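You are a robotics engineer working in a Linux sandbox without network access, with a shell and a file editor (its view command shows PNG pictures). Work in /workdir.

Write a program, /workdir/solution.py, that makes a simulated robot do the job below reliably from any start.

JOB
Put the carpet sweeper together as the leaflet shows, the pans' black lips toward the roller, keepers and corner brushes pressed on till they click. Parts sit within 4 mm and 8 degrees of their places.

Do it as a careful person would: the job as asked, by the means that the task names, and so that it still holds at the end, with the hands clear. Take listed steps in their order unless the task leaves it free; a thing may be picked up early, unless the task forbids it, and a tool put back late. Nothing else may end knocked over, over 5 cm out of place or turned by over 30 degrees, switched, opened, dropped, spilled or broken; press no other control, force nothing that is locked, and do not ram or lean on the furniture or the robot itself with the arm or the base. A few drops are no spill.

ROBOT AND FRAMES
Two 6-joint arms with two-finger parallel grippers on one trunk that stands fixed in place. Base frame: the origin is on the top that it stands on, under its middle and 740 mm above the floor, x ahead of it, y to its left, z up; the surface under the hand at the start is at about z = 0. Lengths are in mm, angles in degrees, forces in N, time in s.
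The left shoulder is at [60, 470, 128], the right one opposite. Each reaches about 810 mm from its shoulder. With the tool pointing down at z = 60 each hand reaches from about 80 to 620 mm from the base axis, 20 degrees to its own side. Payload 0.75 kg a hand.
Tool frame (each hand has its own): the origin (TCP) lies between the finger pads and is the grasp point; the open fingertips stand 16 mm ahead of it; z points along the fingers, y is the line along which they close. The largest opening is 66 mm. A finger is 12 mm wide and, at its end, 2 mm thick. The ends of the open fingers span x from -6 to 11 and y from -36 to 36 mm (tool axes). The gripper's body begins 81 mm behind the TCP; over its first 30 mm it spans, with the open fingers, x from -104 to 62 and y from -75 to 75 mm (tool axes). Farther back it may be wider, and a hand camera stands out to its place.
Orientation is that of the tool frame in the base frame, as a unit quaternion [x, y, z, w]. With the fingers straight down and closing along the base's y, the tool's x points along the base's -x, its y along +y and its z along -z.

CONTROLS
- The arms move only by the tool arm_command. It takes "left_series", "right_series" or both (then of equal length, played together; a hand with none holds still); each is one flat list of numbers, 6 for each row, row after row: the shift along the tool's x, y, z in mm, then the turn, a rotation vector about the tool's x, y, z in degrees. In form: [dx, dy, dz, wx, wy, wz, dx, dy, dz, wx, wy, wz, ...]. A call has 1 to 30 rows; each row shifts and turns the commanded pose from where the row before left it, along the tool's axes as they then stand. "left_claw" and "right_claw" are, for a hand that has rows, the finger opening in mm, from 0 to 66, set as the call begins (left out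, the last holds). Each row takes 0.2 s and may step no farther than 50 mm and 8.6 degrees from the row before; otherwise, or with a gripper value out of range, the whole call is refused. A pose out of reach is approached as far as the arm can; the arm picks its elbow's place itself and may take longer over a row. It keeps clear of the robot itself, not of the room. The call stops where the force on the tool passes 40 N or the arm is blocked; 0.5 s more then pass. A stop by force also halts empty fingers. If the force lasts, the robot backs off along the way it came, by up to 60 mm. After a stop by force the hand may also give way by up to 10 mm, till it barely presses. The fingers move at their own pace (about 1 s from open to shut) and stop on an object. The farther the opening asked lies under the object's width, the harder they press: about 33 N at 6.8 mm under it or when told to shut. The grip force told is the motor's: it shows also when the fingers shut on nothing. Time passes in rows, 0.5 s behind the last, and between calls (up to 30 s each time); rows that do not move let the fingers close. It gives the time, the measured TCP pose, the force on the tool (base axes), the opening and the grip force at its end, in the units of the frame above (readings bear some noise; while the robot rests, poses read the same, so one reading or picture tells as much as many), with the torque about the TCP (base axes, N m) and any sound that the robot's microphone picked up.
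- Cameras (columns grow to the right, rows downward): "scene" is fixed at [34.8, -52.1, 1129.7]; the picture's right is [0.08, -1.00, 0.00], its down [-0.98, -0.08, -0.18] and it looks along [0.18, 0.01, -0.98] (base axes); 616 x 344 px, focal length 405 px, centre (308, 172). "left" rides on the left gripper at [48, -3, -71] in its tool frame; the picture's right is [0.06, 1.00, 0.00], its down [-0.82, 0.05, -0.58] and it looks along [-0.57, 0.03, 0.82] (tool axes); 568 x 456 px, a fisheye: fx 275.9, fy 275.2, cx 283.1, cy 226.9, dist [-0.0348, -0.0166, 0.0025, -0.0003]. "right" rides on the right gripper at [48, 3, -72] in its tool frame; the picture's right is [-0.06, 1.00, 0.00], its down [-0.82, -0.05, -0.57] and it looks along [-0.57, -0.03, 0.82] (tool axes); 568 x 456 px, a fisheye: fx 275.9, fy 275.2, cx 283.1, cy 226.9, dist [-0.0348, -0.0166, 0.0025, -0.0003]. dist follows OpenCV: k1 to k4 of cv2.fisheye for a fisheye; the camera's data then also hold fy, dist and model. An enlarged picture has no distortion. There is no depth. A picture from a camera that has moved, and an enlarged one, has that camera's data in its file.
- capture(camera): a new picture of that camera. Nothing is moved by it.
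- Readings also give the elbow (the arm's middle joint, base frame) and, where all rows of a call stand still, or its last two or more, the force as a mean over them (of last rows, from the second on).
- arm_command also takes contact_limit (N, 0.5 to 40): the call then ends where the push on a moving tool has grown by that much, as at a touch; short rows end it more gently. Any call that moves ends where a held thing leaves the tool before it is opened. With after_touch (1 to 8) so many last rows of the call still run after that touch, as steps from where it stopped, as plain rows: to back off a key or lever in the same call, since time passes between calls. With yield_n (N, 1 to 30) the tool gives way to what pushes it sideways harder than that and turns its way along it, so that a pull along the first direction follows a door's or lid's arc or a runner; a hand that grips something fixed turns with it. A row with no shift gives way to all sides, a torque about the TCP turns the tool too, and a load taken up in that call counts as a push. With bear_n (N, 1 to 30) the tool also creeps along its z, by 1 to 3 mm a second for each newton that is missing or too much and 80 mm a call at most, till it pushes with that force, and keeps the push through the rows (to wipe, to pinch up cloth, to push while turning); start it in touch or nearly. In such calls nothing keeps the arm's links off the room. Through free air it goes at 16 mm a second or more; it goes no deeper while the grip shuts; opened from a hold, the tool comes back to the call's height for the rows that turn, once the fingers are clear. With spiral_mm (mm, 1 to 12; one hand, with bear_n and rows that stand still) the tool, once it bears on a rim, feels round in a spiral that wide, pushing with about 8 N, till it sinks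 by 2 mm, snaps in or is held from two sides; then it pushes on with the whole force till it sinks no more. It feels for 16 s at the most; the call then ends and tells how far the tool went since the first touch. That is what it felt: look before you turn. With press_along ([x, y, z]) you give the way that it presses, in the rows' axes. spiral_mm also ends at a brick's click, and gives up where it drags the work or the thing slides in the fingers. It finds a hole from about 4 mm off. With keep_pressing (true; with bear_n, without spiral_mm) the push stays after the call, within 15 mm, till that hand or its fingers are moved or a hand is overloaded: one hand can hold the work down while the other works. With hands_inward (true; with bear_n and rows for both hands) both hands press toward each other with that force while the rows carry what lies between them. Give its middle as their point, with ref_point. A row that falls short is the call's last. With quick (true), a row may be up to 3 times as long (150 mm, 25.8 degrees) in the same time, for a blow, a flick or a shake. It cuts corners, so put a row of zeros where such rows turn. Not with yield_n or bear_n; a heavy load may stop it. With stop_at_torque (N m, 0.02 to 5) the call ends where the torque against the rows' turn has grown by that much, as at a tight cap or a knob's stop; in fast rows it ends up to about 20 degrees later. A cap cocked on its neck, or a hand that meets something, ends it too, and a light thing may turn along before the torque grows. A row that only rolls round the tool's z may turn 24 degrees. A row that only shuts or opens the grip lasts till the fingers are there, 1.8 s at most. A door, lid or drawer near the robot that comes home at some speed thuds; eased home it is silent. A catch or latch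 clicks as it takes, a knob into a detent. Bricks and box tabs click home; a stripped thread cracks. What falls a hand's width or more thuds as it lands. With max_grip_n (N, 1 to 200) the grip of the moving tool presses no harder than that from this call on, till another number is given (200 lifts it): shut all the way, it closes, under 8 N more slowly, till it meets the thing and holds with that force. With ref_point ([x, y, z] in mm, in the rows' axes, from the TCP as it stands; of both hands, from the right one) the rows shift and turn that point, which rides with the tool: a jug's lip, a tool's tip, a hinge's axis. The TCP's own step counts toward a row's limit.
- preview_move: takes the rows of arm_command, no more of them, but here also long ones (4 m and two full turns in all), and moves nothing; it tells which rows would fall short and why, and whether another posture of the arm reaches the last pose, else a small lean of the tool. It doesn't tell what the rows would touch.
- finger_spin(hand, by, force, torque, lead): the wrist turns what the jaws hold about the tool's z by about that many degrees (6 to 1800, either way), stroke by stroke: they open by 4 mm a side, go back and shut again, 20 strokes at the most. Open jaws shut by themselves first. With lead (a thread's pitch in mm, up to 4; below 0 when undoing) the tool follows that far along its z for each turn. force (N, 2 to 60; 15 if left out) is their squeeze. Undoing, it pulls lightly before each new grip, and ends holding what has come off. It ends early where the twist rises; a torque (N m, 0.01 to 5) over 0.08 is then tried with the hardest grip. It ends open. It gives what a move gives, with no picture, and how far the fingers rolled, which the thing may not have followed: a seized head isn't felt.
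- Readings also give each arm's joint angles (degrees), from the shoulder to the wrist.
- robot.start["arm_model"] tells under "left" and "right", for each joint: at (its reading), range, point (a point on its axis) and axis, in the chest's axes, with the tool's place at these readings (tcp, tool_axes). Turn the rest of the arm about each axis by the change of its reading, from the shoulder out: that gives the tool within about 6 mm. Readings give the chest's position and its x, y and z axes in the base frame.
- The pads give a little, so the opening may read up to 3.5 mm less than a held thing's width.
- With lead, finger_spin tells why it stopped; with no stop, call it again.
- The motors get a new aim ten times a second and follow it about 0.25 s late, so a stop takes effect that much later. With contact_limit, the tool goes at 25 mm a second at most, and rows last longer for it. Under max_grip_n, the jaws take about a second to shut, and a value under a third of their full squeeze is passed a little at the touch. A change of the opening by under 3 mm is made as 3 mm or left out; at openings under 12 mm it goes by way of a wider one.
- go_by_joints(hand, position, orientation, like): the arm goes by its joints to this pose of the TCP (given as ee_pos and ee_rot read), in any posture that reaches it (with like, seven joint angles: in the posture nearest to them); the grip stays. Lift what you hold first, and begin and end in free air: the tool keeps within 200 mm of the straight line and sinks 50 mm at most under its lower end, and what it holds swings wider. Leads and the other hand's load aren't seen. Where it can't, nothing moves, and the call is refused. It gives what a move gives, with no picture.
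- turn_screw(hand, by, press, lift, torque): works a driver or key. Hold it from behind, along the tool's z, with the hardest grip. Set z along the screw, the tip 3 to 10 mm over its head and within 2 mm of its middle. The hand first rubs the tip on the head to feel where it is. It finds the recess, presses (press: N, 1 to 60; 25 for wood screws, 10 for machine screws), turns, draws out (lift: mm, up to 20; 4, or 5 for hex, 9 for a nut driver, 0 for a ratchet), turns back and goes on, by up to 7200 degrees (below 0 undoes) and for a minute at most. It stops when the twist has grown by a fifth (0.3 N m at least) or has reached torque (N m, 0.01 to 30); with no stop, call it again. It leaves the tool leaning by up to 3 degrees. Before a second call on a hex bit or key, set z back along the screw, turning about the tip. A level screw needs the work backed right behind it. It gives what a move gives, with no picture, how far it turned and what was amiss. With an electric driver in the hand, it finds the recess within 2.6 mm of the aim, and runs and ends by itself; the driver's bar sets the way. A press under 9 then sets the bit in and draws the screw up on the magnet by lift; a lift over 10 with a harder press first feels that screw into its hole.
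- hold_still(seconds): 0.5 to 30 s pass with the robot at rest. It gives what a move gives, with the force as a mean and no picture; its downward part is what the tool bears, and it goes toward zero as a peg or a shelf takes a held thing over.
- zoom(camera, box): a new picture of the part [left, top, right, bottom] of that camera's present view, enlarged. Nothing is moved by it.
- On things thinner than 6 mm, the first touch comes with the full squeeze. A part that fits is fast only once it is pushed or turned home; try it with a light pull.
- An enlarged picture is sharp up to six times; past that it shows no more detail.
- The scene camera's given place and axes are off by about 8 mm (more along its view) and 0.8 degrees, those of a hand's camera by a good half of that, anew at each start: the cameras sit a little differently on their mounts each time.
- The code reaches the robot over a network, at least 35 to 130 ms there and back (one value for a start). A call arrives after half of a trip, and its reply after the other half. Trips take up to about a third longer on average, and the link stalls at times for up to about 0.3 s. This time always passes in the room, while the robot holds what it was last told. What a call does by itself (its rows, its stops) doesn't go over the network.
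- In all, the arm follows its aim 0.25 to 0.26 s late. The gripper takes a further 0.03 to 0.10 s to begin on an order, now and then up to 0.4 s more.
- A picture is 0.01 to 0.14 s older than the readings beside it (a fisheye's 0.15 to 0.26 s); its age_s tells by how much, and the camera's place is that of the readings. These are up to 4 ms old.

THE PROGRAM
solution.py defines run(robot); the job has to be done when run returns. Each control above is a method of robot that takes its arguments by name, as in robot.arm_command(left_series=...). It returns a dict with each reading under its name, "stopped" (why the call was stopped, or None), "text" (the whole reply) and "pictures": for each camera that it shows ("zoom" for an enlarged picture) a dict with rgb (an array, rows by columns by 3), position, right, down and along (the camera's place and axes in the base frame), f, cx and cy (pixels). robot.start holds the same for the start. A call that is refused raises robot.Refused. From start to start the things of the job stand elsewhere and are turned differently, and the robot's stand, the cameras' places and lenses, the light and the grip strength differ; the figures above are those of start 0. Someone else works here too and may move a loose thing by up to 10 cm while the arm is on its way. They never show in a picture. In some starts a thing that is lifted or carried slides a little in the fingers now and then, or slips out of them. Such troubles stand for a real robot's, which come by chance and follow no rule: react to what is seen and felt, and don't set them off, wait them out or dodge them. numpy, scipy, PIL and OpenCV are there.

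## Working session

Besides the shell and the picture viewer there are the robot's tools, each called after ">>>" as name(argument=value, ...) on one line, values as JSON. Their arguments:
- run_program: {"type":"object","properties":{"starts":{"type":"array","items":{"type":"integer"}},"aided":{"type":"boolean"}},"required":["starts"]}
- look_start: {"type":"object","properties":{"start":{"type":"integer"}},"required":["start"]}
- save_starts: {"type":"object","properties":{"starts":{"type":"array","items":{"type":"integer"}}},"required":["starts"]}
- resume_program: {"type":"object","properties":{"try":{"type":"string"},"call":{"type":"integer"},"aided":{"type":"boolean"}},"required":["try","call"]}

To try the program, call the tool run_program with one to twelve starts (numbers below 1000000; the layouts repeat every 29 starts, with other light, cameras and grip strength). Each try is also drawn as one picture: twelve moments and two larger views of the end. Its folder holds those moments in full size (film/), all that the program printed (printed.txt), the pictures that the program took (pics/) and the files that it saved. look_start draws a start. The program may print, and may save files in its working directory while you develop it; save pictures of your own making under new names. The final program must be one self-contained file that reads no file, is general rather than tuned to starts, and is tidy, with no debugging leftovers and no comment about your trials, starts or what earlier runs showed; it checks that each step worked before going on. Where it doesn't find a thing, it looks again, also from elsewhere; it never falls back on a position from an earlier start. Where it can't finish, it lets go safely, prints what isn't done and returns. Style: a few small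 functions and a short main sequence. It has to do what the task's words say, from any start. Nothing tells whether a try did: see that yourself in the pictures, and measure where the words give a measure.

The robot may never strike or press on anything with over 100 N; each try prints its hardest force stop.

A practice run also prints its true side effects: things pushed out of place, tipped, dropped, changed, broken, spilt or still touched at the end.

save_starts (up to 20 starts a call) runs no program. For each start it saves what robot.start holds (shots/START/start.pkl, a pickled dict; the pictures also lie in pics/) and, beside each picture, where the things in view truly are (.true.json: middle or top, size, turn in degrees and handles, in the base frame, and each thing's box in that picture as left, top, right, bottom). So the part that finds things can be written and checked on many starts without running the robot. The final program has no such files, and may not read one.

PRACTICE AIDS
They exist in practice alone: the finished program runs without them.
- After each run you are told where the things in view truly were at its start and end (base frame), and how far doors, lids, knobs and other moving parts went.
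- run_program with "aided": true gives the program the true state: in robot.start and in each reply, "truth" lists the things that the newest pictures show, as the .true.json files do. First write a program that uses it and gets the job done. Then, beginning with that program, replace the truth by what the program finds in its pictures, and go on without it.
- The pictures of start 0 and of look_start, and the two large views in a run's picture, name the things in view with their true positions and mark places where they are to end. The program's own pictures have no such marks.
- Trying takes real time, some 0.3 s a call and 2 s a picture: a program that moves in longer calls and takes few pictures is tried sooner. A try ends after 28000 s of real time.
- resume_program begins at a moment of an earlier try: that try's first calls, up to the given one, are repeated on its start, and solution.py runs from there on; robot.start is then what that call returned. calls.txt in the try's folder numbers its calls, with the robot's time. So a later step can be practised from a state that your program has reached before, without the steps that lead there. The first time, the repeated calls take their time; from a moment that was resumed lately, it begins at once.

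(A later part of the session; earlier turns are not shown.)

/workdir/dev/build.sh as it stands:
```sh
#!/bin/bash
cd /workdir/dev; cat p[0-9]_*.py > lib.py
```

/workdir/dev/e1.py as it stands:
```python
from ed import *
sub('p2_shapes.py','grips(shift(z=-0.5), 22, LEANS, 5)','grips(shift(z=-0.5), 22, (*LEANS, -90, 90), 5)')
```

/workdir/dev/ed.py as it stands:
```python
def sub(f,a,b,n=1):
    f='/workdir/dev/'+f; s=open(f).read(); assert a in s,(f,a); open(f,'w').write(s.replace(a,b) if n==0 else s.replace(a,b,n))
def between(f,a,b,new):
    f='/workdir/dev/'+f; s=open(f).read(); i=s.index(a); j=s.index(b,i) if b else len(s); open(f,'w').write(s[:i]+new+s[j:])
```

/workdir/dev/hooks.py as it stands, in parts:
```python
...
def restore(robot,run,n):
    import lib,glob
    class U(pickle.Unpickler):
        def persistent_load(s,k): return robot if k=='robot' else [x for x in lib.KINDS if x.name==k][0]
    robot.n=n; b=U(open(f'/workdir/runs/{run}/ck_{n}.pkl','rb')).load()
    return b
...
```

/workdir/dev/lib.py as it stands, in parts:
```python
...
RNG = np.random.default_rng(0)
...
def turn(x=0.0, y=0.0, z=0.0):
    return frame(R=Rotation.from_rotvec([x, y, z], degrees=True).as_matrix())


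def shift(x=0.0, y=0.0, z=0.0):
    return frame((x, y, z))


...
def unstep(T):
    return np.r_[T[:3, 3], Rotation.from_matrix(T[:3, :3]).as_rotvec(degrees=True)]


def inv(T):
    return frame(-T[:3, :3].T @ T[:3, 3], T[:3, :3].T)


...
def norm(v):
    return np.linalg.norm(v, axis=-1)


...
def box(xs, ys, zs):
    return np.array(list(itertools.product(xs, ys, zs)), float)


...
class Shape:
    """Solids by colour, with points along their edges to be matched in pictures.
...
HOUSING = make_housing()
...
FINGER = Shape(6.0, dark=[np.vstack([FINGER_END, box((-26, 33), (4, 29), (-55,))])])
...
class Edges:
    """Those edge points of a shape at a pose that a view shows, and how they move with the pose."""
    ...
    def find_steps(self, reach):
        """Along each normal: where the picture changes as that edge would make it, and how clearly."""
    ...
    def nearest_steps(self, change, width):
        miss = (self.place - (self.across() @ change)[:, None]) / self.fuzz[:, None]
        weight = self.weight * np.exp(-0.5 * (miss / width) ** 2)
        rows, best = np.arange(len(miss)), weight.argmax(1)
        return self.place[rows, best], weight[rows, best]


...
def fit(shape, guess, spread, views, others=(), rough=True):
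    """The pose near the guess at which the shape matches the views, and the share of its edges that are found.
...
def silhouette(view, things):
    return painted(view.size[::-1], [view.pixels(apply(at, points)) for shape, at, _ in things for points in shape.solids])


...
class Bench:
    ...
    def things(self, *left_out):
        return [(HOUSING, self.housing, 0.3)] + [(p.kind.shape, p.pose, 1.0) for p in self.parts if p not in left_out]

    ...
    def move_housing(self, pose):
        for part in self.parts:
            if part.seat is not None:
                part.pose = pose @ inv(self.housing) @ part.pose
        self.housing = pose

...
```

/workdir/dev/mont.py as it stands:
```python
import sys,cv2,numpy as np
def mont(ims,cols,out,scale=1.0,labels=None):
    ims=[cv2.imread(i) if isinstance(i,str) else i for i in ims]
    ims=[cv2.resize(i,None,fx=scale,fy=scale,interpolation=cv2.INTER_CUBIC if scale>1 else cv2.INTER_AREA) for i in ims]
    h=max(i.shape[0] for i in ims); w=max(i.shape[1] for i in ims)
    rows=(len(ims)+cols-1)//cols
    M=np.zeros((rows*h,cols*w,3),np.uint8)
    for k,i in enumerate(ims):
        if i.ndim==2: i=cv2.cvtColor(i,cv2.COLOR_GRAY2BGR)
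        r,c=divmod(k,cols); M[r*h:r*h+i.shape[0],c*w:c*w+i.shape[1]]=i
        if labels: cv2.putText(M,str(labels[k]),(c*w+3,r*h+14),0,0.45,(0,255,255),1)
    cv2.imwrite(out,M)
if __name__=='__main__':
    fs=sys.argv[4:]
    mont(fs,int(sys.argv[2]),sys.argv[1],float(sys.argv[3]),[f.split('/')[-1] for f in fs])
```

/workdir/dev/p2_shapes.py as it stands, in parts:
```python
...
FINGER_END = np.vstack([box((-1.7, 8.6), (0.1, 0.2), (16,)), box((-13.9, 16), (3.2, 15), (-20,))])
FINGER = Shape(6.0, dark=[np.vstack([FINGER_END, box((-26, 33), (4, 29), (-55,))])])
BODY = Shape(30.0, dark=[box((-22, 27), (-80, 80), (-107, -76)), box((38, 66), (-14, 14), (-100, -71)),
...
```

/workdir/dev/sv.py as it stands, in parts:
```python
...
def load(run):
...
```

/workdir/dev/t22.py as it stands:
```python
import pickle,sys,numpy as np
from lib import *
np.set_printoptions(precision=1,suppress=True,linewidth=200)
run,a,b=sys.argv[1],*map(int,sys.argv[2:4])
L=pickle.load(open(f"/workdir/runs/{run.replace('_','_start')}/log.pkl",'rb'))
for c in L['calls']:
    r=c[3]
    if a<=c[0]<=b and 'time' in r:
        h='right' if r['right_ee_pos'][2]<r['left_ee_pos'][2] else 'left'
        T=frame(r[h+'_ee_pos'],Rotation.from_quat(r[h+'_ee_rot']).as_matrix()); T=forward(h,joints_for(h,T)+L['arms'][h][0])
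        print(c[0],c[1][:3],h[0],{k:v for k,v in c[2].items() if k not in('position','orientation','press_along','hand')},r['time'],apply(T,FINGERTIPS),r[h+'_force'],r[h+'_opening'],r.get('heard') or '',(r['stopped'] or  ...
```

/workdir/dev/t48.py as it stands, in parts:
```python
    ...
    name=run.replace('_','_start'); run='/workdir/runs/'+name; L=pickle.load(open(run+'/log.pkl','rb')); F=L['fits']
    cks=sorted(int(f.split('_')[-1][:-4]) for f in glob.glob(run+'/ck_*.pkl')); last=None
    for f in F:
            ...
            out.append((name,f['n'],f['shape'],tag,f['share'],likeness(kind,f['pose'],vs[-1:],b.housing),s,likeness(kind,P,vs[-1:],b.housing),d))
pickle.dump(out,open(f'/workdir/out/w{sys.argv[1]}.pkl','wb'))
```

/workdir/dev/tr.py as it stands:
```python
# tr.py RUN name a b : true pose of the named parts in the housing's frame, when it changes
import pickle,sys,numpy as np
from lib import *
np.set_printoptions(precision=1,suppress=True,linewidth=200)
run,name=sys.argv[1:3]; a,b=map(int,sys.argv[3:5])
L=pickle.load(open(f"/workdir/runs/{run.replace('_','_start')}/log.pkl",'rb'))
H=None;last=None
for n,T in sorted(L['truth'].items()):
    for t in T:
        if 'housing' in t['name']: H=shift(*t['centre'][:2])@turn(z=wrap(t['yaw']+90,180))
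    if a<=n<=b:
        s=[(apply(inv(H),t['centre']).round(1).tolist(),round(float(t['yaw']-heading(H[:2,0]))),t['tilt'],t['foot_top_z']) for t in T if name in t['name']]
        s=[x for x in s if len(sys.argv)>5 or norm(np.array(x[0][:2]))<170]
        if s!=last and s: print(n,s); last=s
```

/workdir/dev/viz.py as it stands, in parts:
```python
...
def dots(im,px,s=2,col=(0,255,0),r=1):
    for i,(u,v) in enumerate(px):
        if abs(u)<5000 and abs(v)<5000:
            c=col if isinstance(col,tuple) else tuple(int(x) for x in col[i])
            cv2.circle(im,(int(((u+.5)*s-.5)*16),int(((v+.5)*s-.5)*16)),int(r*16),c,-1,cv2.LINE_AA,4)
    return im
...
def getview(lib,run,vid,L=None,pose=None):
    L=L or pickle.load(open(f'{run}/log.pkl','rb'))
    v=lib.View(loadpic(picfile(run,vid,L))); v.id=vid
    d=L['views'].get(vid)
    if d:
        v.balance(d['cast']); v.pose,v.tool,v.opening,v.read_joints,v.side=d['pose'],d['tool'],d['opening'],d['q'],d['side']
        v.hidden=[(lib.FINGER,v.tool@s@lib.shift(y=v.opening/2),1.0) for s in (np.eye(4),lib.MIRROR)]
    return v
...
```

```bash
cd /workdir/dev && export OMP_NUM_THREADS=1 OPENBLAS_NUM_THREADS=1 && sed -n 1,75p ../runs/026_start17/out.txt | grep -v spot; awk '/^corner brush/{f=1} /^wheel/{f=0} f' ../runs/026_start17/out.txt | cut -c1-120
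```

```text
moved 0.1331916830628322 14
cal [0.9 1.7 1.1 0.6 1.  1.  1.5 0.8 0.9 0.5 1.  0.8 0.9 0.7]
roller 0 38
  housing 0.91 [-0.4  0.1 -0.3  0.1 -0.2 -0.1]
leaflet 0.88 [490. -54.   0.]
roller 0 73
 plan left 4 cost 0.6 1.4 0.0 to [290. -74.  38.   0.  -0.  -1.]
  part 0.86 0.62 [ 0.4  4.7 -0.8  0.1 -0.   0.3]
  part 0.76 0.53 [-0.5 -0.7 -0.2 -0.   0.  -0. ]
  part 0.69 0.57 [-0.4 -0.4  0.1  0.1 -0.   0.8]
  grip 40.2 32.9 [ 0.   0.3  0.6 -0.2  0.2  0.2]
  held 40.2
  part 0.73 0.61 [ 0.   0.1 -0.1  0.3 -0.  -0. ]
  housing 0.94 [ 0.5 -0.4  0.6 -0.1  0.1 -0. ]
  held 40.2
  part 0.68 0.6 [ 0.   0.  -0.1  0.2  0.   0.1]
  housing 0.92 [-0.5 -0.1  0.6  0.1  0.1 -0.1]
  hover [ 0.7 -1.1 12.3  1.2  0.5 -0.1]
  down [ 2.   1.2 -0.5  2.   0.4 -0.3] [1.2, -3.2, 1.1]
  held 40.2
  part 0.63 0.54 [-0.  -0.1 -0.   0.1  0.   0. ]
  part 0.8 0.55 [-0.   1.   4.  -1.4 -0.  -0.4]
  housing 0.94 [-0.   0.   0.  -0.1  0.1  0.1]
  seat [ 2.   2.1  3.5  0.4  0.4 -0.8]
  housing 0.88 [ 0.2  0.2 -0.7 -0.  -0.2  0. ]
  part 0.79 0.68 [ 0.4 -0.5  0.9 -0.4  0.  -0.4]
  left roller 0 [-2.5 -1.8  5.   0.  -0.3 -1.2]
  housing 0.86 [ 0.7  0.3 -0.2  0.2  0.4  0. ]
  housing 0.89 [-1.3 -0.8 -0.  -0.3 -0.3  0.1]
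  part 0.94 0.8 [ 0.4  0.1 -1.6  3.4 -0.  -1.1]
  left roller 0 [-2.4 -1.6  3.6 -3.2 -0.3 -2.4]
roller: the roller does not lie well in its place; trying again
roller 0 107
 plan right 5 cost 0.3 0.3 0.0 to [289. -75.  38.  -0.  -0.  -1.]
  part 0.9 0.62 [ 0.9 -1.1 -1.3 -0.2  0.   0.1]
  part 0.92 0.62 [ 0.5  0.4 -1.3 -0.   0.   0.3]
  part 0.87 0.69 [ 0.4  0.1  0.6  0.1 -0.   0.4]
  grip 39.5 33.1 [-0.3  0.5  1.3  0.   0.2  0.4]
  held 39.5
  part 0.86 0.71 [ 0.3 -0.3  0.  -0.5  0.  -0.3]
  housing 0.92 [ 0.   0.6 -0.   0.2  0.2 -0. ]
  held 39.5
  part 0.87 0.7 [ 0.  -0.   0.2  0.  -0.   0. ]
  housing 0.9 [ 0.4  0.1  0.7  0.  -0.  -0.1]
  hover [-0.   0.2 12.5 -0.3  0.3 -0.2]
  down [ 0.1 -1.6 -0.9 -0.5  0.4 -0.1] [0.3, 0.0, 1.6]
  held 39.5
  part 0.86 0.64 [ 0.2  0.2 -0.4 -0.7 -0.  -0.2]
  housing 0.92 [ 0.1 -0.1 -0.2 -0.1 -0.   0.1]
  seat [ 0.4 -1.5 -1.  -1.3  0.4 -0.3]
  housing 0.9 [ 0.  -0.1  0.   0.  -0.  -0. ]
  part 0.9 0.55 [ 0.6 -0.5 -1.4 -0.4  0.   0.2]
  left roller 0 [-1.   2.  -2.5  1.7 -0.3 -0.2]
comb 0 128
 plan left 7 cost 0.7 1.7 0.0 to [320. -75.  36.  -0.   0.  -1.]
corner brush 0 218
 plan right 18 cost 0.3 0.3 0.0 to [ 381. -186.   49.   -0.   -0.   -1.]
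  part 0.95 0.9 [ 0.2 -0.4 -5.1  0.1  0.1  0. ]
  part 0.88 0.87 [-0.7  0.5 -0.9  0.1  0.1 -0. ]
  part 0.87 0.83 [-0.1 -0.2  1.3  0.1  0.2 -0. ]
  grip 19.9 33.6 [0.5 0.3 0.9 0.3 0.6 0.2]
  held 19.9
  part 0.83 0.7 [ 0.6 -0.1 -0.3  0.1  0.1  0. ]
  housing 0.9 [-0.5 -0.8  0.8 -0.1 -0.1  0.2]
  held 19.9
  part 0.87 0.7 [-0.1  0.  -0.1 -0.  -0.   0. ]
  housing 0.93 [ 0.2  0.4  0.5  0.  -0.1 -0. ]
  hover [ 0.4  0.1 14.9  0.1 -0.1  0. ]
  touch [-0.5, 0.1, 3.9]
  down [ 0.1  0.7  4.9 -0.5  0.   0.1] [-0.5, 0.1, 3.9]
  held 19.9
  part 0.91 0.7 [-0.1  0.  -0.   0.   0.1 -0. ]
  housing 0.93 [-0.2 -0.3  0.1 -0.   0.1  0. ]
  seat [-0.   1.   4.9 -0.4  0.1  0.1]
  housing 0.9 [ 0.6  0.5  0.2  0.1 -0.  -0.1]
  part 0.92 0.8 [-0.4 -0.7 -4.9 -1.   0.3  0. ]
  left corner brush 0 [-0.6  0.3 -0.  -0.8  1.3  0.1]
  tips [2.3 1.3 1.7 0.6] [-2.0, -1.0, 6.8] [-0.  0. -1.]
  HEARD snap
  push 18 [-0.3  0.4 -1.2  0.2] [-0.1, 1.2, 13.2]
  push 18 [-0.5  0.4 -1.1  0.2] [-2.4, -1.2, 0.7]
corner brush 1 248
 plan right 7 cost 0.7 1.6 0.0 to [384.  36.  51.  -0.  -0.  -1.]
  part 0.98 0.87 [-0.3  0.1 -2.5 -0.  -0.   0. ]
  part 0.98 0.82 [ 0.4 -0.2  0.8  0.   0.   0. ]
  part 0.99 0.82 [-0.2 -0.2  1.7 -0.  -0.   0. ]
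  grip 20.6 32.8 [-0.3  0.6 -0.1 -0.1  0.1 -0.4]
  held 20.6
  part 0.96 0.76 [-0.2  0.1 -0.   0.3 -0.3  0. ]
  housing 0.82 [ 1.7 -0.6  0.3 -0.4 -0.1  0.1]
  held 20.6
  part 0.99 0.77 [ 0.   0.   0.   0.1 -0.1 -0. ]
  housing 0.49 [-0.5  0.2  0.2 -0.1  0.   0.1]
  housing 0.48 [-0.5  0.3  0.1 -0.1  0.   0. ]
  housing 0.49 [-0.6  0.3  0.1 -0.1  0.   0. ]
  held 20.6
  part 0.96 0.79 [-0.  -0.2  0.  -0.4 -0.1 -0. ]
  housing 0.64 [14.2 -2.5  2.2 -0.1 -0.7 -0.6]
  held 20.6
  part 0.96 0.77 [ 0.  -0.  -0.1 -0.2 -0.  -0. ]
  housing 0.34 [-0.6 -0.9  0.3 -0.   0.1 -0. ]
  housing 0.35 [-0.6 -0.8  0.1  0.1  0.2  0. ]
  housing 0.31 [-0.7 -4.8  0.1  0.2  0.2 -0.1]
  held 20.6
  part 0.95 0.8 [-0.  -0.1  0.   0.1 -0.  -0. ]
  housing 0.63 [13.8 -3.5  1.8 -0.2 -0.7 -0.7]
  held 20.6
  part 0.96 0.78 [-0.  -0.  -0.1 -0.   0.   0. ]
  housing 0.33 [0.5 1.1 0.7 0.1 0.  0.1]
  housing 0.32 [ 0.1 -3.6  0.8  0.  -0.  -0.1]
  housing 0.29 [ 0.5 -3.9  0.8 -0.   0.1  0.1]
  held 20.3
  part 0.96 0.65 [-0.2 -0.9  0.2 -0.3 -0.2  0. ]
  housing 0.66 [14.1 -3.4  2.  -0.1 -0.7 -0.7]
  held 20.3
  part 0.96 0.7 [ 0.  -0.1 -0.  -0.4 -0.1 -0. ]
  housing 0.29 [0.  0.5 0.6 0.1 0.1 0.1]
  housing 0.3 [-0.  -0.6  0.7  0.   0.1  0.1]
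  housing 0.32 [ 0.1  0.2  0.7 -0.1  0.1  0.2]
  held 20.3
  part 0.97 0.68 [-0.1 -0.1 -0.   0.1 -0.   0. ]
  housing 0.61 [14.1 -3.6  2.  -0.1 -0.7 -0.6]
  held 20.3
  part 0.93 0.66 [-0.  -0.1 -0.1 -0.3  0.1 -0. ]
  housing 0.31 [ 0.1  0.8  0.3 -0.1  0.  -0. ]
  housing 0.29 [ 0.2  0.8  0.3 -0.2  0.   0. ]
  housing 0.29 [ 0.3  4.3  0.5 -0.2  0.   0.1]
  held 20.3
  part 0.91 0.68 [-0.  -0.2 -0.1 -0.1 -0.2 -0. ]
  housing 0.6 [14.   1.1  1.9  0.  -0.6 -0.6]
  held 20.3
  part 0.94 0.66 [-0.  -0.   0.  -0.1  0.1  0. ]
  housing 0.28 [ 0.2  1.8  0.5 -0.1  0.1  0.1]
  housing 0.33 [-0.1 -2.   0.2  0.1  0.1 -0.1]
  housing 0.26 [-0.1 -7.7  0.1  0.1  0.1 -0.1]
  setback the corner brush does not go into its place
  held 20.3
  part 0.92 0.59 [-0.  -0.2  0.1 -0.1 -0.  -0. ]
  down [-2.2 -1.4 -1.4 -0.1 -0.1  0.7] [-0.2, -2.9, 3.7]
  part 0.91 0.84 [ 0.3  2.2 -2.6 -0.   0.   0. ]
corner brush: the corner brush does not go into its place; trying again
corner brush 1 324
 plan left 6 cost 0.3 0.8 0.0 to [369.  10.  49.   0.   0.  -0.]
  part 0.99 0.9 [-1.5 -1.1 -0.6  0.1 -0.   0. ]
  part 0.99 0.87 [-0.   0.7  2.  -0.  -0.  -0. ]
  part 0.91 0.83 [ 0.3 -0.   1.9 -0.1  0.   0. ]
  grip 19.9 33.1 [-0.6 -0.5  1.2 -0.2 -0.  -0.2]
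  held 19.9
  part 0.96 0.79 [-0.1  0.  -0.2  0.  -0.2 -0. ]
  housing 0.57 [13.1  1.   2.4 -0.  -0.6 -0.8]
  held 19.9
  part 0.95 0.82 [ 0.  -0.  -0.  -0.  -0.1 -0. ]
  housing 0.7 [-0.3  0.8 -0.2 -0.1  0.3 -0. ]
  hover [-0.1  0.2 14.4  0.3  0.1  0.1]
  down [0.2 0.4 3.1 0.7 0.  0.3] [0.4, -1.8, 3.7]
  held 19.9
  part 0.96 0.84 [ 0.1  0.   0.   0.  -0.3 -0. ]
  housing 0.67 [-0.2  1.3  0.4 -0.1  0.1 -0.1]
  seat [ 1.   1.4  3.   0.7 -0.1  0.4]
  housing 0.5 [ 0.8 -5.3 -2.   0.2 -0.1  0.2]
  part 0.95 0.82 [-0.6  0.5 -2.9 -0.1 -0.  -0. ]
  left corner brush 1 [ 0.3  3.3  1.6 -0.7 -0.   0.2]
  housing 0.57 [ 2.5 -0.8 -4.6 -0.1  0.5 -0.1]
  housing 0.51 [-3.8 -0.5  3.2 -0.1 -0.3  0.1]
  part 0.93 0.84 [ 1.7  0.3  2.7 -1.  -0.3  0. ]
  left corner brush 1 [0.  3.2 6.5 0.3 0.5 0.2]
corner brush: the corner brush does not lie well in its place; trying again
corner brush 1 355
 plan left 7 cost 0.7 0.7 0.0 to [382.   5.  48.  -0.  -0.  -1.]
  part 0.96 0.8 [-2.3 -0.4 -2.9 -0.1  0.2 -0. ]
  part 0.89 0.78 [ 0.5 -0.1  0.9  0.   0.   0. ]
  part 0.95 0.8 [ 0.6 -0.1  1.6  0.   0.  -0. ]
  grip 20.6 32.9 [ 0.6 -0.2 -0.  -0.5  0.3 -0.2]
  held 20.6
  part 0.94 0.74 [-0.6  0.7 -0.3 -0.2 -0.2  0. ]
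  housing 0.67 [ 1.2 -2.4 -1.3  0.3 -0.7 -0.1]
  held 20.6
  part 0.97 0.78 [-0.  -0.   0.1 -0.   0.  -0. ]
  housing 0.82 [ 0.2 -0.   0.3 -0.  -0.7  0. ]
  hover [ 0.2 -0.4 13.9  0.4 -0.7  0.2]
  touch [-1.7, 0.4, 5.0]
  down [ 0.5  0.7  4.2  0.6 -0.6  0.1] [-1.7, 0.4, 5.0]
  held 20.6
  part 0.97 0.8 [ 0.  -0.   0.2 -0.  -0.   0. ]
  housing 0.65 [ 0.1  0.1 -0.1 -0.  -0.4 -0.1]
  seat [ 0.4  0.8  3.9  0.4 -0.9  0.2]
  housing 0.43 [-0.1  4.4  2.6  0.4  0.4  0. ]
  housing 0.87 [-0.3 34.5  1.5  0.3  1.4  0.1]
  part 0.93 0.78 [ 0.1  1.7 -4.  -1.2  0.1  0. ]
  housing 0.92 [ 0.3 -1.  -0.3 -0.2  0.3  0.2]
  housing 0.82 [-0.9 -0.5 -0.1 -0.1 -0.2 -0. ]
  part 0.87 0.84 [ 0.8 -0.5  4.1 -3.4  2.5 -0. ]
corner brush: the corner brush does not lie well in its place; trying again
corner brush 1 386
 plan left 20 cost 0.9 0.7 0.0 to [383.  36.  49.  -0.  -0.  -1.]
  part 1.0 0.83 [-0.7  0.1 -3.4 -0.2  0.   0. ]
  part 0.88 0.8 [ 0.5 -0.2  0.3 -0.   0.  -0. ]
  part 0.93 0.76 [-0.2 -0.3  1.7 -0.  -0.   0. ]
  grip 20.6 33.3 [-0.4 -0.1  0.1 -0.1 -0.5 -0.1]
  held 20.6
  part 0.96 0.76 [ 0.   0.3  0.  -0.1  0.  -0. ]
  housing 0.93 [-0.2  0.7  0.5 -0.   0.1 -0. ]
  held 20.6
  part 0.96 0.71 [ 0.  0.  0. -0.  0.  0.]
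  housing 0.95 [-0.6 -0.2 -0.1  0.   0.3 -0. ]
  hover [-0.3  0.3 14.8  0.1  0.1 -0.1]
  touch [1.0, -1.5, 2.0]
  down [ 0.7  0.9  1.1 -0.2 -0.4 -0.4] [1.0, -1.5, 2.0]
  held 20.6
  part 0.99 0.76 [-0.  -0.   0.2 -0.1  0.   0. ]
  housing 0.94 [-0.1 -0.  -0.1  0.1 -0.  -0. ]
  seat [ 0.7  0.8  1.2 -0.2 -0.5 -0.4]
  housing 0.91 [ 0.5 -0.4  0.2 -0.1 -0.1  0.1]
  part 0.93 0.83 [-0.2 -0.5 -3.  -0.2  0.3  0. ]
  left corner brush 1 [-0.6 -0.3 -1.9  0.5  0.4 -0.5]
  touch [-0.1, 0.9, 6.2]
  tips [ 0.4 -1.   5.5 -0.2] [-0.1, 0.9, 6.2] [-0.   -0.17 -0.98]
  push 18 [-0.8  1.7 -0.8 -0. ] [1.1, -0.2, 14.8]
  HEARD snap
  push 18 [-1.2  1.6 -0.8 -0.1] [-2.0, 0.9, 0.2]
corner brush 2 418
 plan right 7 cost 1.1 0.7 0.0 to [ 195. -184.   49.   -0.   -0.   -1.]
  part 0.98 0.83 [ 1.5  0.1 -4.4 -0.  -0.   0. ]
  part 0.92 0.81 [-0.  -0.3  0.3  0.  -0.  -0. ]
  part 0.99 0.81 [-0.1 -0.2  1.3 -0.  -0.   0. ]
  grip 20.6 33.0 [ 0.6  0.1 -0.1  0.4  0.6  0.2]
  held 20.6
  part 0.97 0.72 [-0.2  1.4  0.4 -0.3 -0.1  0. ]
  housing 0.93 [ 0.5  0.2  0.9  0.4 -0.  -0.2]
  held 20.6
  part 1.0 0.71 [ 0.   0.   0.2 -0.1 -0.1  0. ]
  housing 0.94 [-0.7 -0.2 -0.3  0.   0.6  0.1]
  hover [ 0.5 -1.  14.3  0.2 -0.5 -0.4]
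  touch [0.4, 0.2, 4.1]
  down [ 0.1 -0.3 -0.1  0.7 -0.5 -0.9] [0.4, 0.2, 4.1]
  held 20.6
  part 0.98 0.71 [ 0.  -0.   0.1 -0.  -0.  -0. ]
  housing 0.73 [ 0.  -0.1  0.1  0.1  0.2 -0.1]
  seat [ 0.1 -0.3 -0.4  0.5 -0.6 -0.8]
  housing 0.94 [ 0.6  0.2 -0.  -0.1 -0.8  0.1]
  part 0.9 0.79 [-0.1  0.7 -2.3 -0.2 -0.  -0. ]
  left corner brush 2 [-0.5  0.2 -1.4  0.7  0.8 -0.9]
  touch [0.1, -1.6, 5.5]
  tips [ 0.2  1.9  4.1 -0.4] [0.1, -1.6, 5.5] [ 0.  0. -1.]
  push 18 [-0.1 -0.1 -0.1 -0.2] [1.2, 1.7, 13.6]
  push 18 [-0.3 -0.4  0.1 -0.2] [0.5, -0.1, 4.6]
  touch [0.5, -0.5, 5.2]
  tips [ 0.6  1.7  4.  -0. ] [0.5, -0.5, 5.2] [ 0.  0. -1.]
  HEARD snap
  push 24 [-0.1 -0.6 -1.2 -0.2] [0.9, 0.3, 20.5]
  push 24 [-0.1 -0.8 -1.1 -0.2] [0.2, -0.2, 3.6]
corner brush 3 469
 plan right 7 cost 1.1 0.7 0.0 to [199.  38.  50.   0.  -0.  -1.]
  part 1.0 0.84 [-0.6 -0.7 -4.6  0.  -0.   0. ]
  part 0.99 0.82 [-0.  -0.1  0.1  0.   0.  -0. ]
  part 0.95 0.69 [ 0.3  0.2  1.3 -0.  -0.1 -0. ]
  grip 21.0 32.3 [-0.3  0.1 -0.3  0.7  0.1  0.3]
  held 21.0
  part 0.93 0.72 [-0.  -0.3 -0.1 -0.4  0.1  0. ]
  housing 0.83 [ 0.7  0.6  1.1  0.  -0.2  0.1]
  held 21.0
  part 1.0 0.72 [-0.   0.  -0.1  0.   0.1 -0. ]
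  housing 0.59 [ 0.4 -0.5 -0.2 -0.2  0.1  0.2]
  hover [ 0.3 -0.3 14.   0.2 -0.3 -0.1]
  touch [1.0, 1.6, 0.8]
  down [-1.1 -1.2  0.3 -0.4 -0.6 -0.4] [1.0, 1.6, 0.8]
  held 20.6
  part 0.95 0.7 [ 0.   0.   0.5  0.2 -0.1  0. ]
  housing 0.46 [-0.4  0.1 -1.1  0.   0.3 -0.3]
  housing 0.42 [-0.5  0.1 -0.9 -0.1  0.4 -0.2]
  housing 0.44 [-0.7  0.  -1.4  0.1  0.5 -0.3]
  seat [-1.  -1.1  0.8 -0.2 -0.6 -0.4]
  housing 0.88 [-0.3 -0.   0.2 -0.1  0.1 -0.2]
  part 0.95 0.78 [ 1.2  1.2 -3.  -0.2  0.3 -0. ]
  left corner brush 3 [-0.2 -0.6 -2.5 -0.2  0.3 -0.2]
  tips [ 0.9  1.7  3.9 -0.1] [-0.5, -3.1, 5.1] [-0.09  0.15 -0.98]
  HEARD snap
  push 18 [ 0.3 -0.6 -1.2 -0.1] [0.9, 2.1, 14.3]
  push 18 [-0.5 -1.3 -1.1 -0. ] [-0.2, -0.4, 2.5]
```

```bash
cd /workdir/dev && export OMP_NUM_THREADS=1 OPENBLAS_NUM_THREADS=1 && python3 - <<'E'
import pickle,numpy as np
L=pickle.load(open('/workdir/runs/026_start17/log.pkl','rb'))
print([(f['n'],round(f['share'],2)) for f in L['fits'] if f['shape']=='HOUSING' and 255<f['n']<490])
E
python3 fits.py 026_17 261:268 335:338 -c 3 -s 0.9 -h 456
```

```text
[(265, 0.82), (267, 0.49), (267, 0.48), (267, 0.49), (271, 0.43), (271, 0.89), (274, 0.64), (276, 0.34), (276, 0.35), (276, 0.31), (280, 0.44), (280, 0.9), (283, 0.63), (285, 0.33), (285, 0.32), (285, 0.29), (289, 0.44), (289, 0.89), (292, 0.66), (294, 0.29), (294, 0.3), (294, 0.32), (298, 0.44), (298, 0.88), (301, 0.61), (303, 0.31), (303, 0.29), (303, 0.29), (307, 0.44), (307, 0.88), (310, 0.6), (312, 0.28), (312, 0.33), (312, 0.26), (316, 0.43), (316, 0.88), (341, 0.57), (343, 0.7), (347, 0.67), (351, 0.5), (353, 0.57), (355, 0.51), (366, 0.67), (368, 0.82), (378, 0.65), (382, 0.43), (382, 0.87), (384, 0.92), (386, 0.82), (398, 0.93), (400, 0.95), (408, 0.94), (412, 0.91), (433, 0.93), (435, 0.94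), (446, 0.73), (450, 0.94), (481, 0.83), (483, 0.59)]
```

View /workdir/out/a.png

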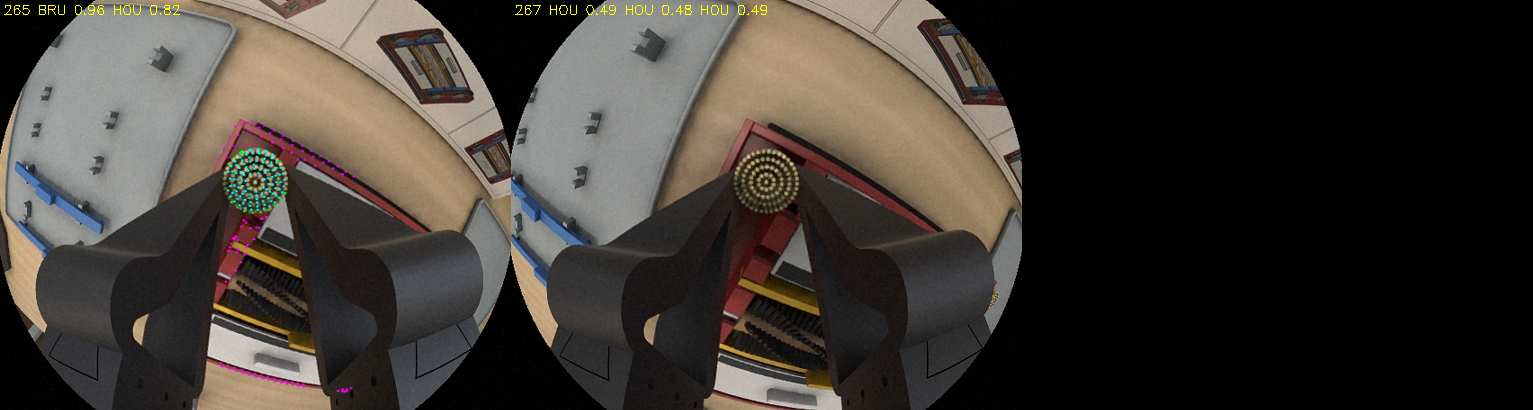

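```bash
cd /workdir/dev && export OMP_NUM_THREADS=1 OPENBLAS_NUM_THREADS=1 && cat > t49.py <<'E'
import lib,sys
from lib import *
from viz import *
run='/workdir/runs/026_start17'; L=pickle.load(open(run+'/log.pkl','rb')); ims=[];lab=[]
exec(open('/tmp/knuckle.py').read())
for want in (4,14,20.6,33,54,66):
    vid=min([v for v in L['views'] if int(v.split('_')[0])>40],key=lambda v:abs(L['views'][v]['opening']-want)+.001*abs(int(v.split('_')[0])-267)); v=getview(lib,run,vid,L)
    im=(255*(v.rgb[...,::-1]/255.)**.55).astype(np.uint8).copy()
    for sh,col in ((FINGER,(0,255,0)),(KN,(0,0,255))):
        m=silhouette(v,[(sh,at,0) for _,at,_ in v.hidden]); cs,_=cv2.findContours(m,cv2.RETR_LIST,cv2.CHAIN_APPROX_NONE); cv2.drawContours(im,cs,-1,col,1)
    ims.append(im); lab.append(f'{vid} {v.opening}')
mont(ims,3,'/workdir/out/a.png',1,lab)
E
cat > /tmp/knuckle.py <<'E'
KN=Shape(30.,dark=[box((-26,33),(20,45),(-75,-48))])
E
python3 t49.py
```

```text
(no output)
```

View /workdir/out/a.png

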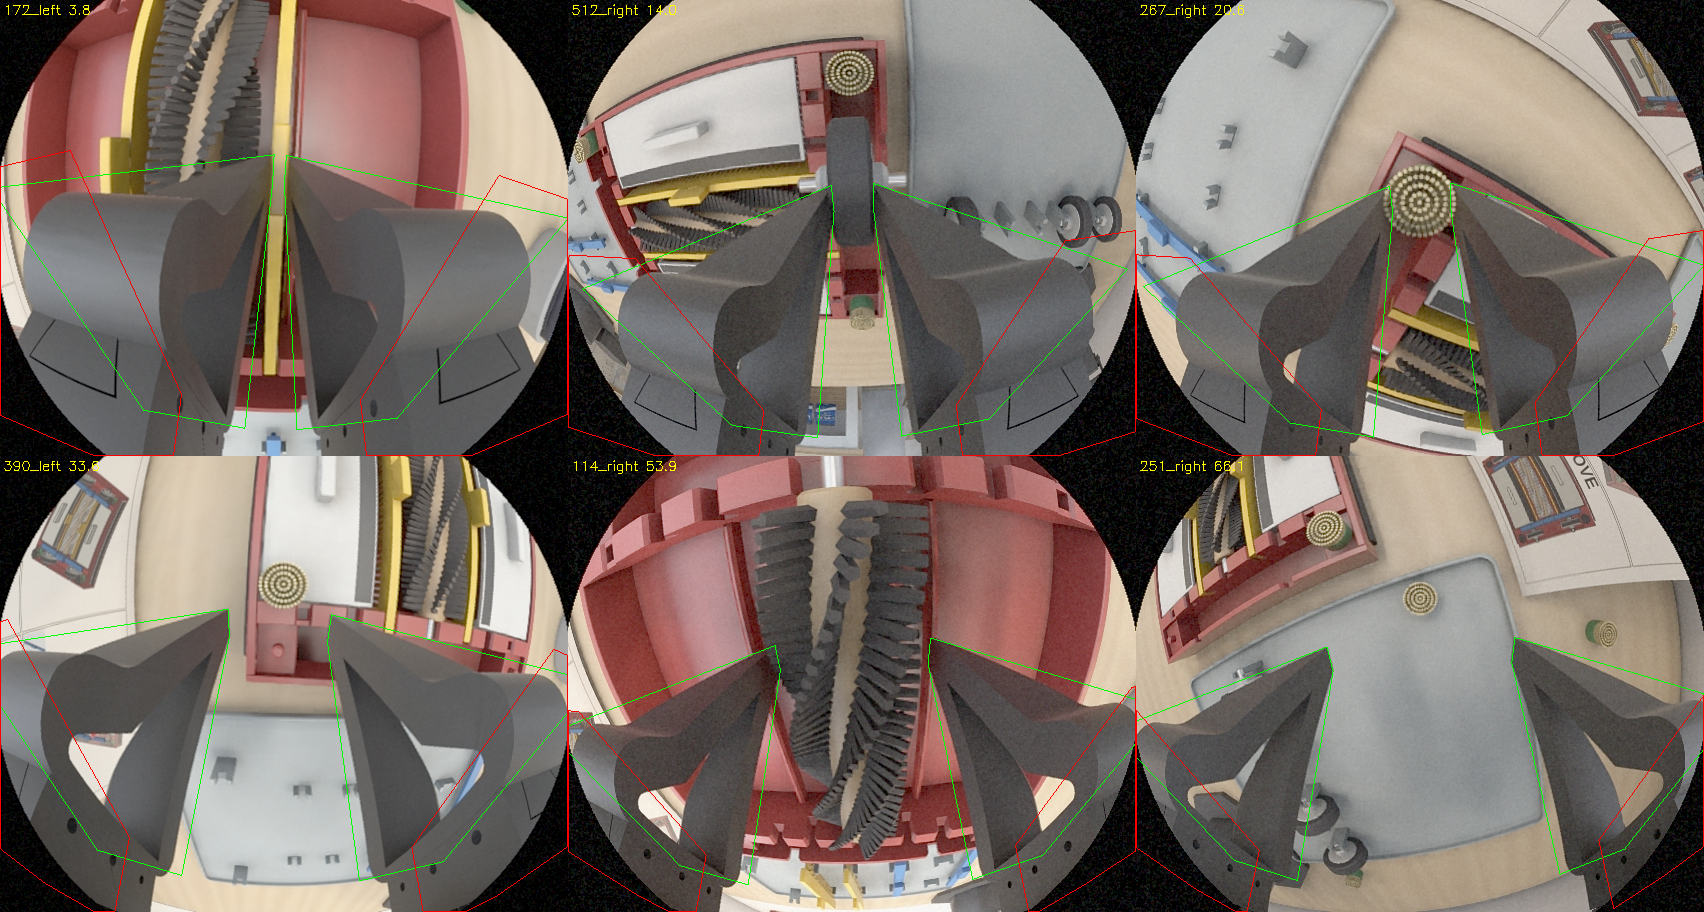

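```bash
cd /workdir/dev && export OMP_NUM_THREADS=1 OPENBLAS_NUM_THREADS=1 && cat > t50.py <<'E'
# re-fit logged housing fits; print the share now and then
import lib,sys,glob,time,hooks
from lib import *
from viz import *
class Rb: pass
name=sys.argv[1].replace('_','_start'); run='/workdir/runs/'+name; L=pickle.load(open(run+'/log.pkl','rb')); F=L['fits']
cks=sorted(int(f.split('_')[-1][:-4]) for f in glob.glob(run+'/ck_*.pkl')); ims=[];lab=[]
for n in map(int,sys.argv[2:]):
    f=[g for g in F if g['shape']=='HOUSING' and g['n']==n][0]; b=hooks.restore(Rb(),name,max(k for k in cks if k<n)); b.move_housing(f['guess'])
    v=getview(lib,run,f['views'][0][0],L); held=[g for g in F if g['n']==n and g['shape'] not in(None,'HOUSING')]
    others=b.things()[1:]+[(getattr(lib,g['shape']).shape,g['pose'],1.) for g in held[-1:]]
    P,s=fit(HOUSING,f['guess'],f['spread'],[v],others,f['spread'][0]>2); print(n,round(f['share'],2),round(s,2),unstep(inv(f['guess'])@P))
    e=Edges(HOUSING,P,v,others); e.find_steps(3); w=e.nearest_steps(np.zeros(6),.8)[1]>.15
    im=cv2.resize((255*(v.rgb[...,::-1]/255.)**.6).astype(np.uint8),None,fx=1.3,fy=1.3); dots(im,e.px,1.3,np.where(w[:,None],(0,255,0),(255,0,255)),1.)
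    ims.append(im); lab.append(f'{n} {s:.2f} {len(w)}')
mont(ims,2,'/workdir/out/a.png',1,lab)
E
python3 t50.py 026_17 267 343 353 355
```

```text
267 0.49 0.49 [-0.44  0.12  0.18 -0.14  0.03  0.09]
343 0.7 0.7 [-0.3   0.77 -0.18 -0.07  0.26 -0.02]
353 0.57 0.41 [ 0.19  3.77 -1.21 -0.02  0.02 -0.02]
355 0.51 0.53 [-3.87 -0.41  3.21 -0.13 -0.28  0.11]
```

View /workdir/out/a.png

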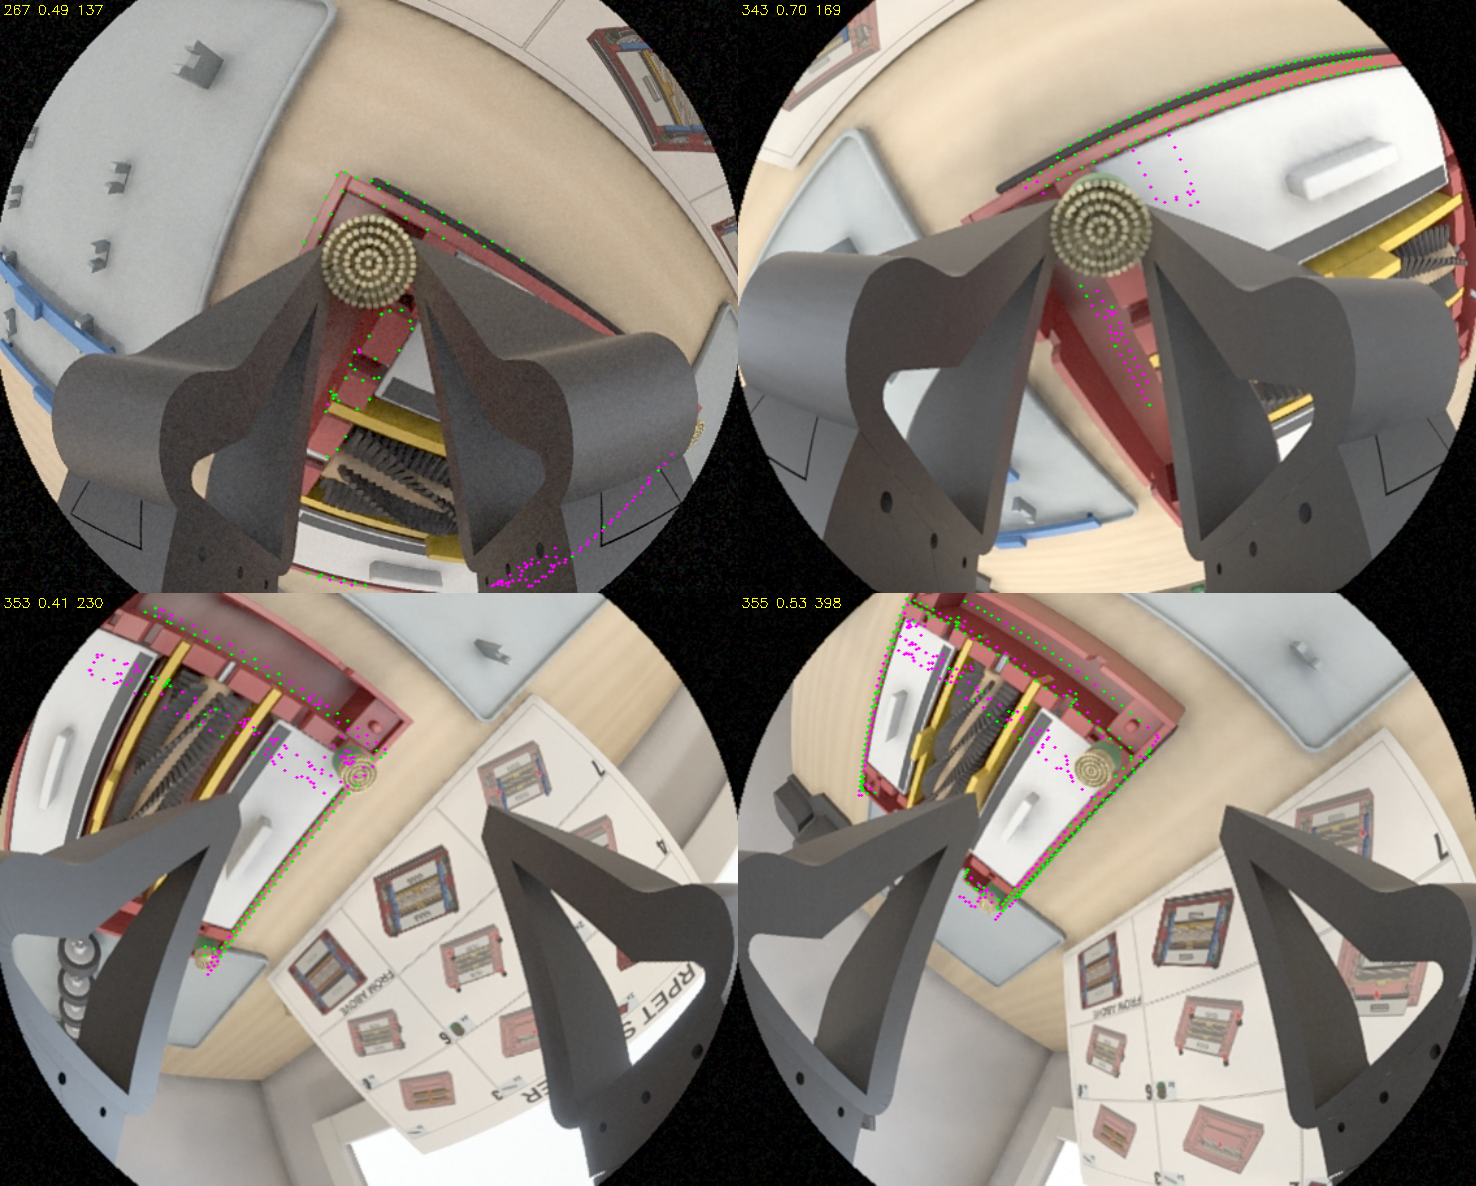

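```bash
cd /workdir/dev && export OMP_NUM_THREADS=1 OPENBLAS_NUM_THREADS=1 && python3 - <<'E'
from ed import *
sub('p2_shapes.py','''FINGER = Shape(6.0, dark=[np.vstack([FINGER_END, box((-26, 33), (4, 29), (-55,))])])''','''FINGER_ROOT = box((-26, 33), (4, 29), (-55,))
FINGER = Shape(6.0, dark=[np.vstack([FINGER_END, FINGER_ROOT]), np.vstack([FINGER_ROOT, box((-22, 33), (4, 60), (-76,))])])''')
E
./build.sh; cat > t51.py <<'E'
import lib,sys,glob,time,hooks
from lib import *
from viz import *
class Rb: pass
out=[]
for r in sys.argv[2:]:
  name=r.replace('_','_start'); run='/workdir/runs/'+name; L=pickle.load(open(run+'/log.pkl','rb')); F=L['fits']
  cks=sorted(int(f.split('_')[-1][:-4]) for f in glob.glob(run+'/ck_*.pkl')); seen=set()
  for f in F:
    n=f['n']
    if f['shape']!='HOUSING' or n<=cks[1] or n in seen or 'scene' in f['views'][0][0] or n>900: continue
    seen.add(n); b=hooks.restore(Rb(),name,max(k for k in cks if k<n)); b.move_housing(f['guess'])
    v=getview(lib,run,f['views'][0][0],L); held=[g for g in F if g['n']==n and g['shape'] not in(None,'HOUSING')]
    others=b.things()[1:]+[(getattr(lib,g['shape']).shape,g['pose'],1.) for g in held[-1:]]
    P,s=fit(HOUSING,f['guess'],f['spread'],[v],others,f['spread'][0]>2)
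    a=RNG.uniform(0,6.3); g=f['guess']@shift(*RNG.uniform(15,50)*np.array([np.cos(a),np.sin(a)]))@turn(z=RNG.uniform(-5,5))
    Q,t=fit(HOUSING,g,[5,5,3,.7,.7,2],[v],others); Q2,t2=fit(HOUSING,g,[14,14,4,.7,.7,4],[v],others)
    out.append((name,n,held[-1]['shape'] if held else '',f['share'],s,len(Edges(HOUSING,P,v,others).px),t,norm(Q[:3,3]-P[:3,3]),t2,norm(Q2[:3,3]-P[:3,3])))
pickle.dump(out,open(f'/workdir/out/w{sys.argv[1]}.pkl','wb'))
E
(python3 t51.py 0 025_13 025_20 025_3 & python3 t51.py 1 025_23 025_28 025_9 026_17; wait); python3 - <<'E'
import pickle,numpy as np,collections
np.set_printoptions(precision=2,suppress=True,linewidth=200)
R=sum((pickle.load(open(f'/workdir/out/w{i}.pkl','rb')) for i in (0,1)),[]); R=[r for r in R if not(r[0]=='026_start17' and 270<r[1]<383)]
a=np.array([r[3:] for r in R]); print(len(a),'before',np.percentile(a[:,0],[0,1,5,25,50]),'after',np.percentile(a[:,1],[0,1,5,25,50]),'edges',np.percentile(a[:,2],[0,1,5,25,50]))
for r in R:
    if r[4]<.8: print(r[:3],np.array(r[3:6]))
for k in (3,5):
    w=a[:,k+1]>4; print('wrong locks',w.mean(),np.percentile(a[w,k],[50,75,90,97,100]))
E
```

```text
582 before [0.46 0.59 0.73 0.88 0.92] after [0.74 0.8  0.84 0.89 0.93] edges [ 32.   47.   79.  150.  212.5]
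('025_start13', 226, 'PAN') [  0.76   0.76 108.  ]
('025_start13', 301, '') [  0.84   0.79 353.  ]
('025_start13', 582, '') [  0.74   0.74 233.  ]
('025_start20', 487, '') [  0.79   0.79 278.  ]
('025_start20', 745, '') [  0.79   0.79 291.  ]
('026_start17', 481, 'BRUSH') [ 0.83  0.79 92.  ]
wrong locks 0.8711340206185567 [0.45 0.54 0.68 0.93 1.  ]
wrong locks 0.38831615120274915 [0.53 0.66 0.91 0.98 1.  ]
```

```bash
cd /workdir/dev && export OMP_NUM_THREADS=1 OPENBLAS_NUM_THREADS=1 && python3 tr.py 026_17 roller 84 130; python3 t22.py 026_17 84 104; python3 fits.py 026_17 88:107 -c 3 -s 0.9 -h 400
```

```text
86 [([-2.1, 3.0, 99.0], 89, 11, [74.0, 125.0])]
88 [([-1.0, 2.0, 52.0], 89, 11, [26.0, 79.0])]
90 [([-2.0, 2.0, 52.0], 89, 11, [27.0, 78.0])]
91 [([-2.0, 1.0, 55.0], 88, 11, [29.0, 81.0])]
95 [([-2.0, -0.0, 55.0], 88, 11, [29.0, 81.0])]
98 [([-3.0, -1.1, 43.0], 88, 11, [13.0, 73.0])]
115 [([-5.0, -1.1, 43.0], 88, 9, [14.0, 73.0])]
116 [([-5.0, -0.1, 85.0], 88, 9, [55.0, 115.0])]
117 [([-2.0, -0.0, 101.0], 89, 9, [76.0, 126.0])]
119 [([-0.9, -3.0, 55.0], 90, 9, [29.0, 81.0])]
121 [([0.0, 0.0, 55.0], 90, 9, [31.0, 80.0])]
122 [([1.0, 0.0, 54.0], 89, 9, [29.0, 79.0])]
123 [([-0.0, 1.0, 42.0], 90, 9, [15.0, 69.0])]
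125 [([-1.0, 1.0, 38.0], 90, 7, [14.0, 62.0])]
84 arm l {'left_claw': 0.0} 183.1 [419.6 202.   15.3] [0.6, -0.9, 0.3] 40.2  
85 arm l {} 184.9 [418.9 203.1  56.7] [-0.6, 0.7, -1.9] 40.2  
86 arm l {} 191.3 [289.7 -42.9  86.7] [1.1, -2.8, 0.6] 40.2  
88 arm l {} 193.9 [290.3 -43.5  40.1] [0.6, -2.3, -0.2] 40.2  
90 arm l {} 195.7 [289.9 -43.5  39.9] [0.3, 0.3, -0.9] 40.2  
91 arm l {} 197.1 [289.7 -44.8  41.8] [0.7, -2.3, -0.7] 40.2  
92 arm l {} 198.5 [290.1 -45.1  41.9] [0.2, -0.5, -1.0] 40.2  
93 arm l {} 200.0 [290.1 -45.1  41.9] [0.3, -0.2, -0.5] 40.2  
94 arm l {} 201.4 [290.2 -45.1  42. ] [0.0, 0.1, -0.8] 40.2  
95 arm l {} 202.9 [289.5 -45.4  42. ] [0.2, -1.5, -0.2] 40.2  
96 arm l {} 204.3 [289.7 -45.3  42. ] [0.2, -0.2, 0.5] 40.2  
97 arm l {} 205.7 [289.8 -45.3  42.1] [-0.5, -0.2, -1.1] 40.2  
98 arm l {'contact_limit': 10} 207.8 [288.6 -47.6  29. ] [1.2, -3.2, 1.1] 40.2  
100 arm l {'left_claw': 47.2} 209.2 [288.  -46.1  26.6] [1.6, -4.8, -0.6] 47.2  
101 arm l {} 210.6 [287.8 -38.8  52. ] [-0.5, 0.1, -1.9] 47.2  
102 arm l {'left_claw': 66.0} 212.0 [288.8 -19.5 101.3] [1.3, -2.0, -0.1] 66.1  
104 arm l {'left_claw': 66.0} 215.2 [234.  -30.9 160.6] [-0.3, 2.0, -0.5] 66.1  
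```

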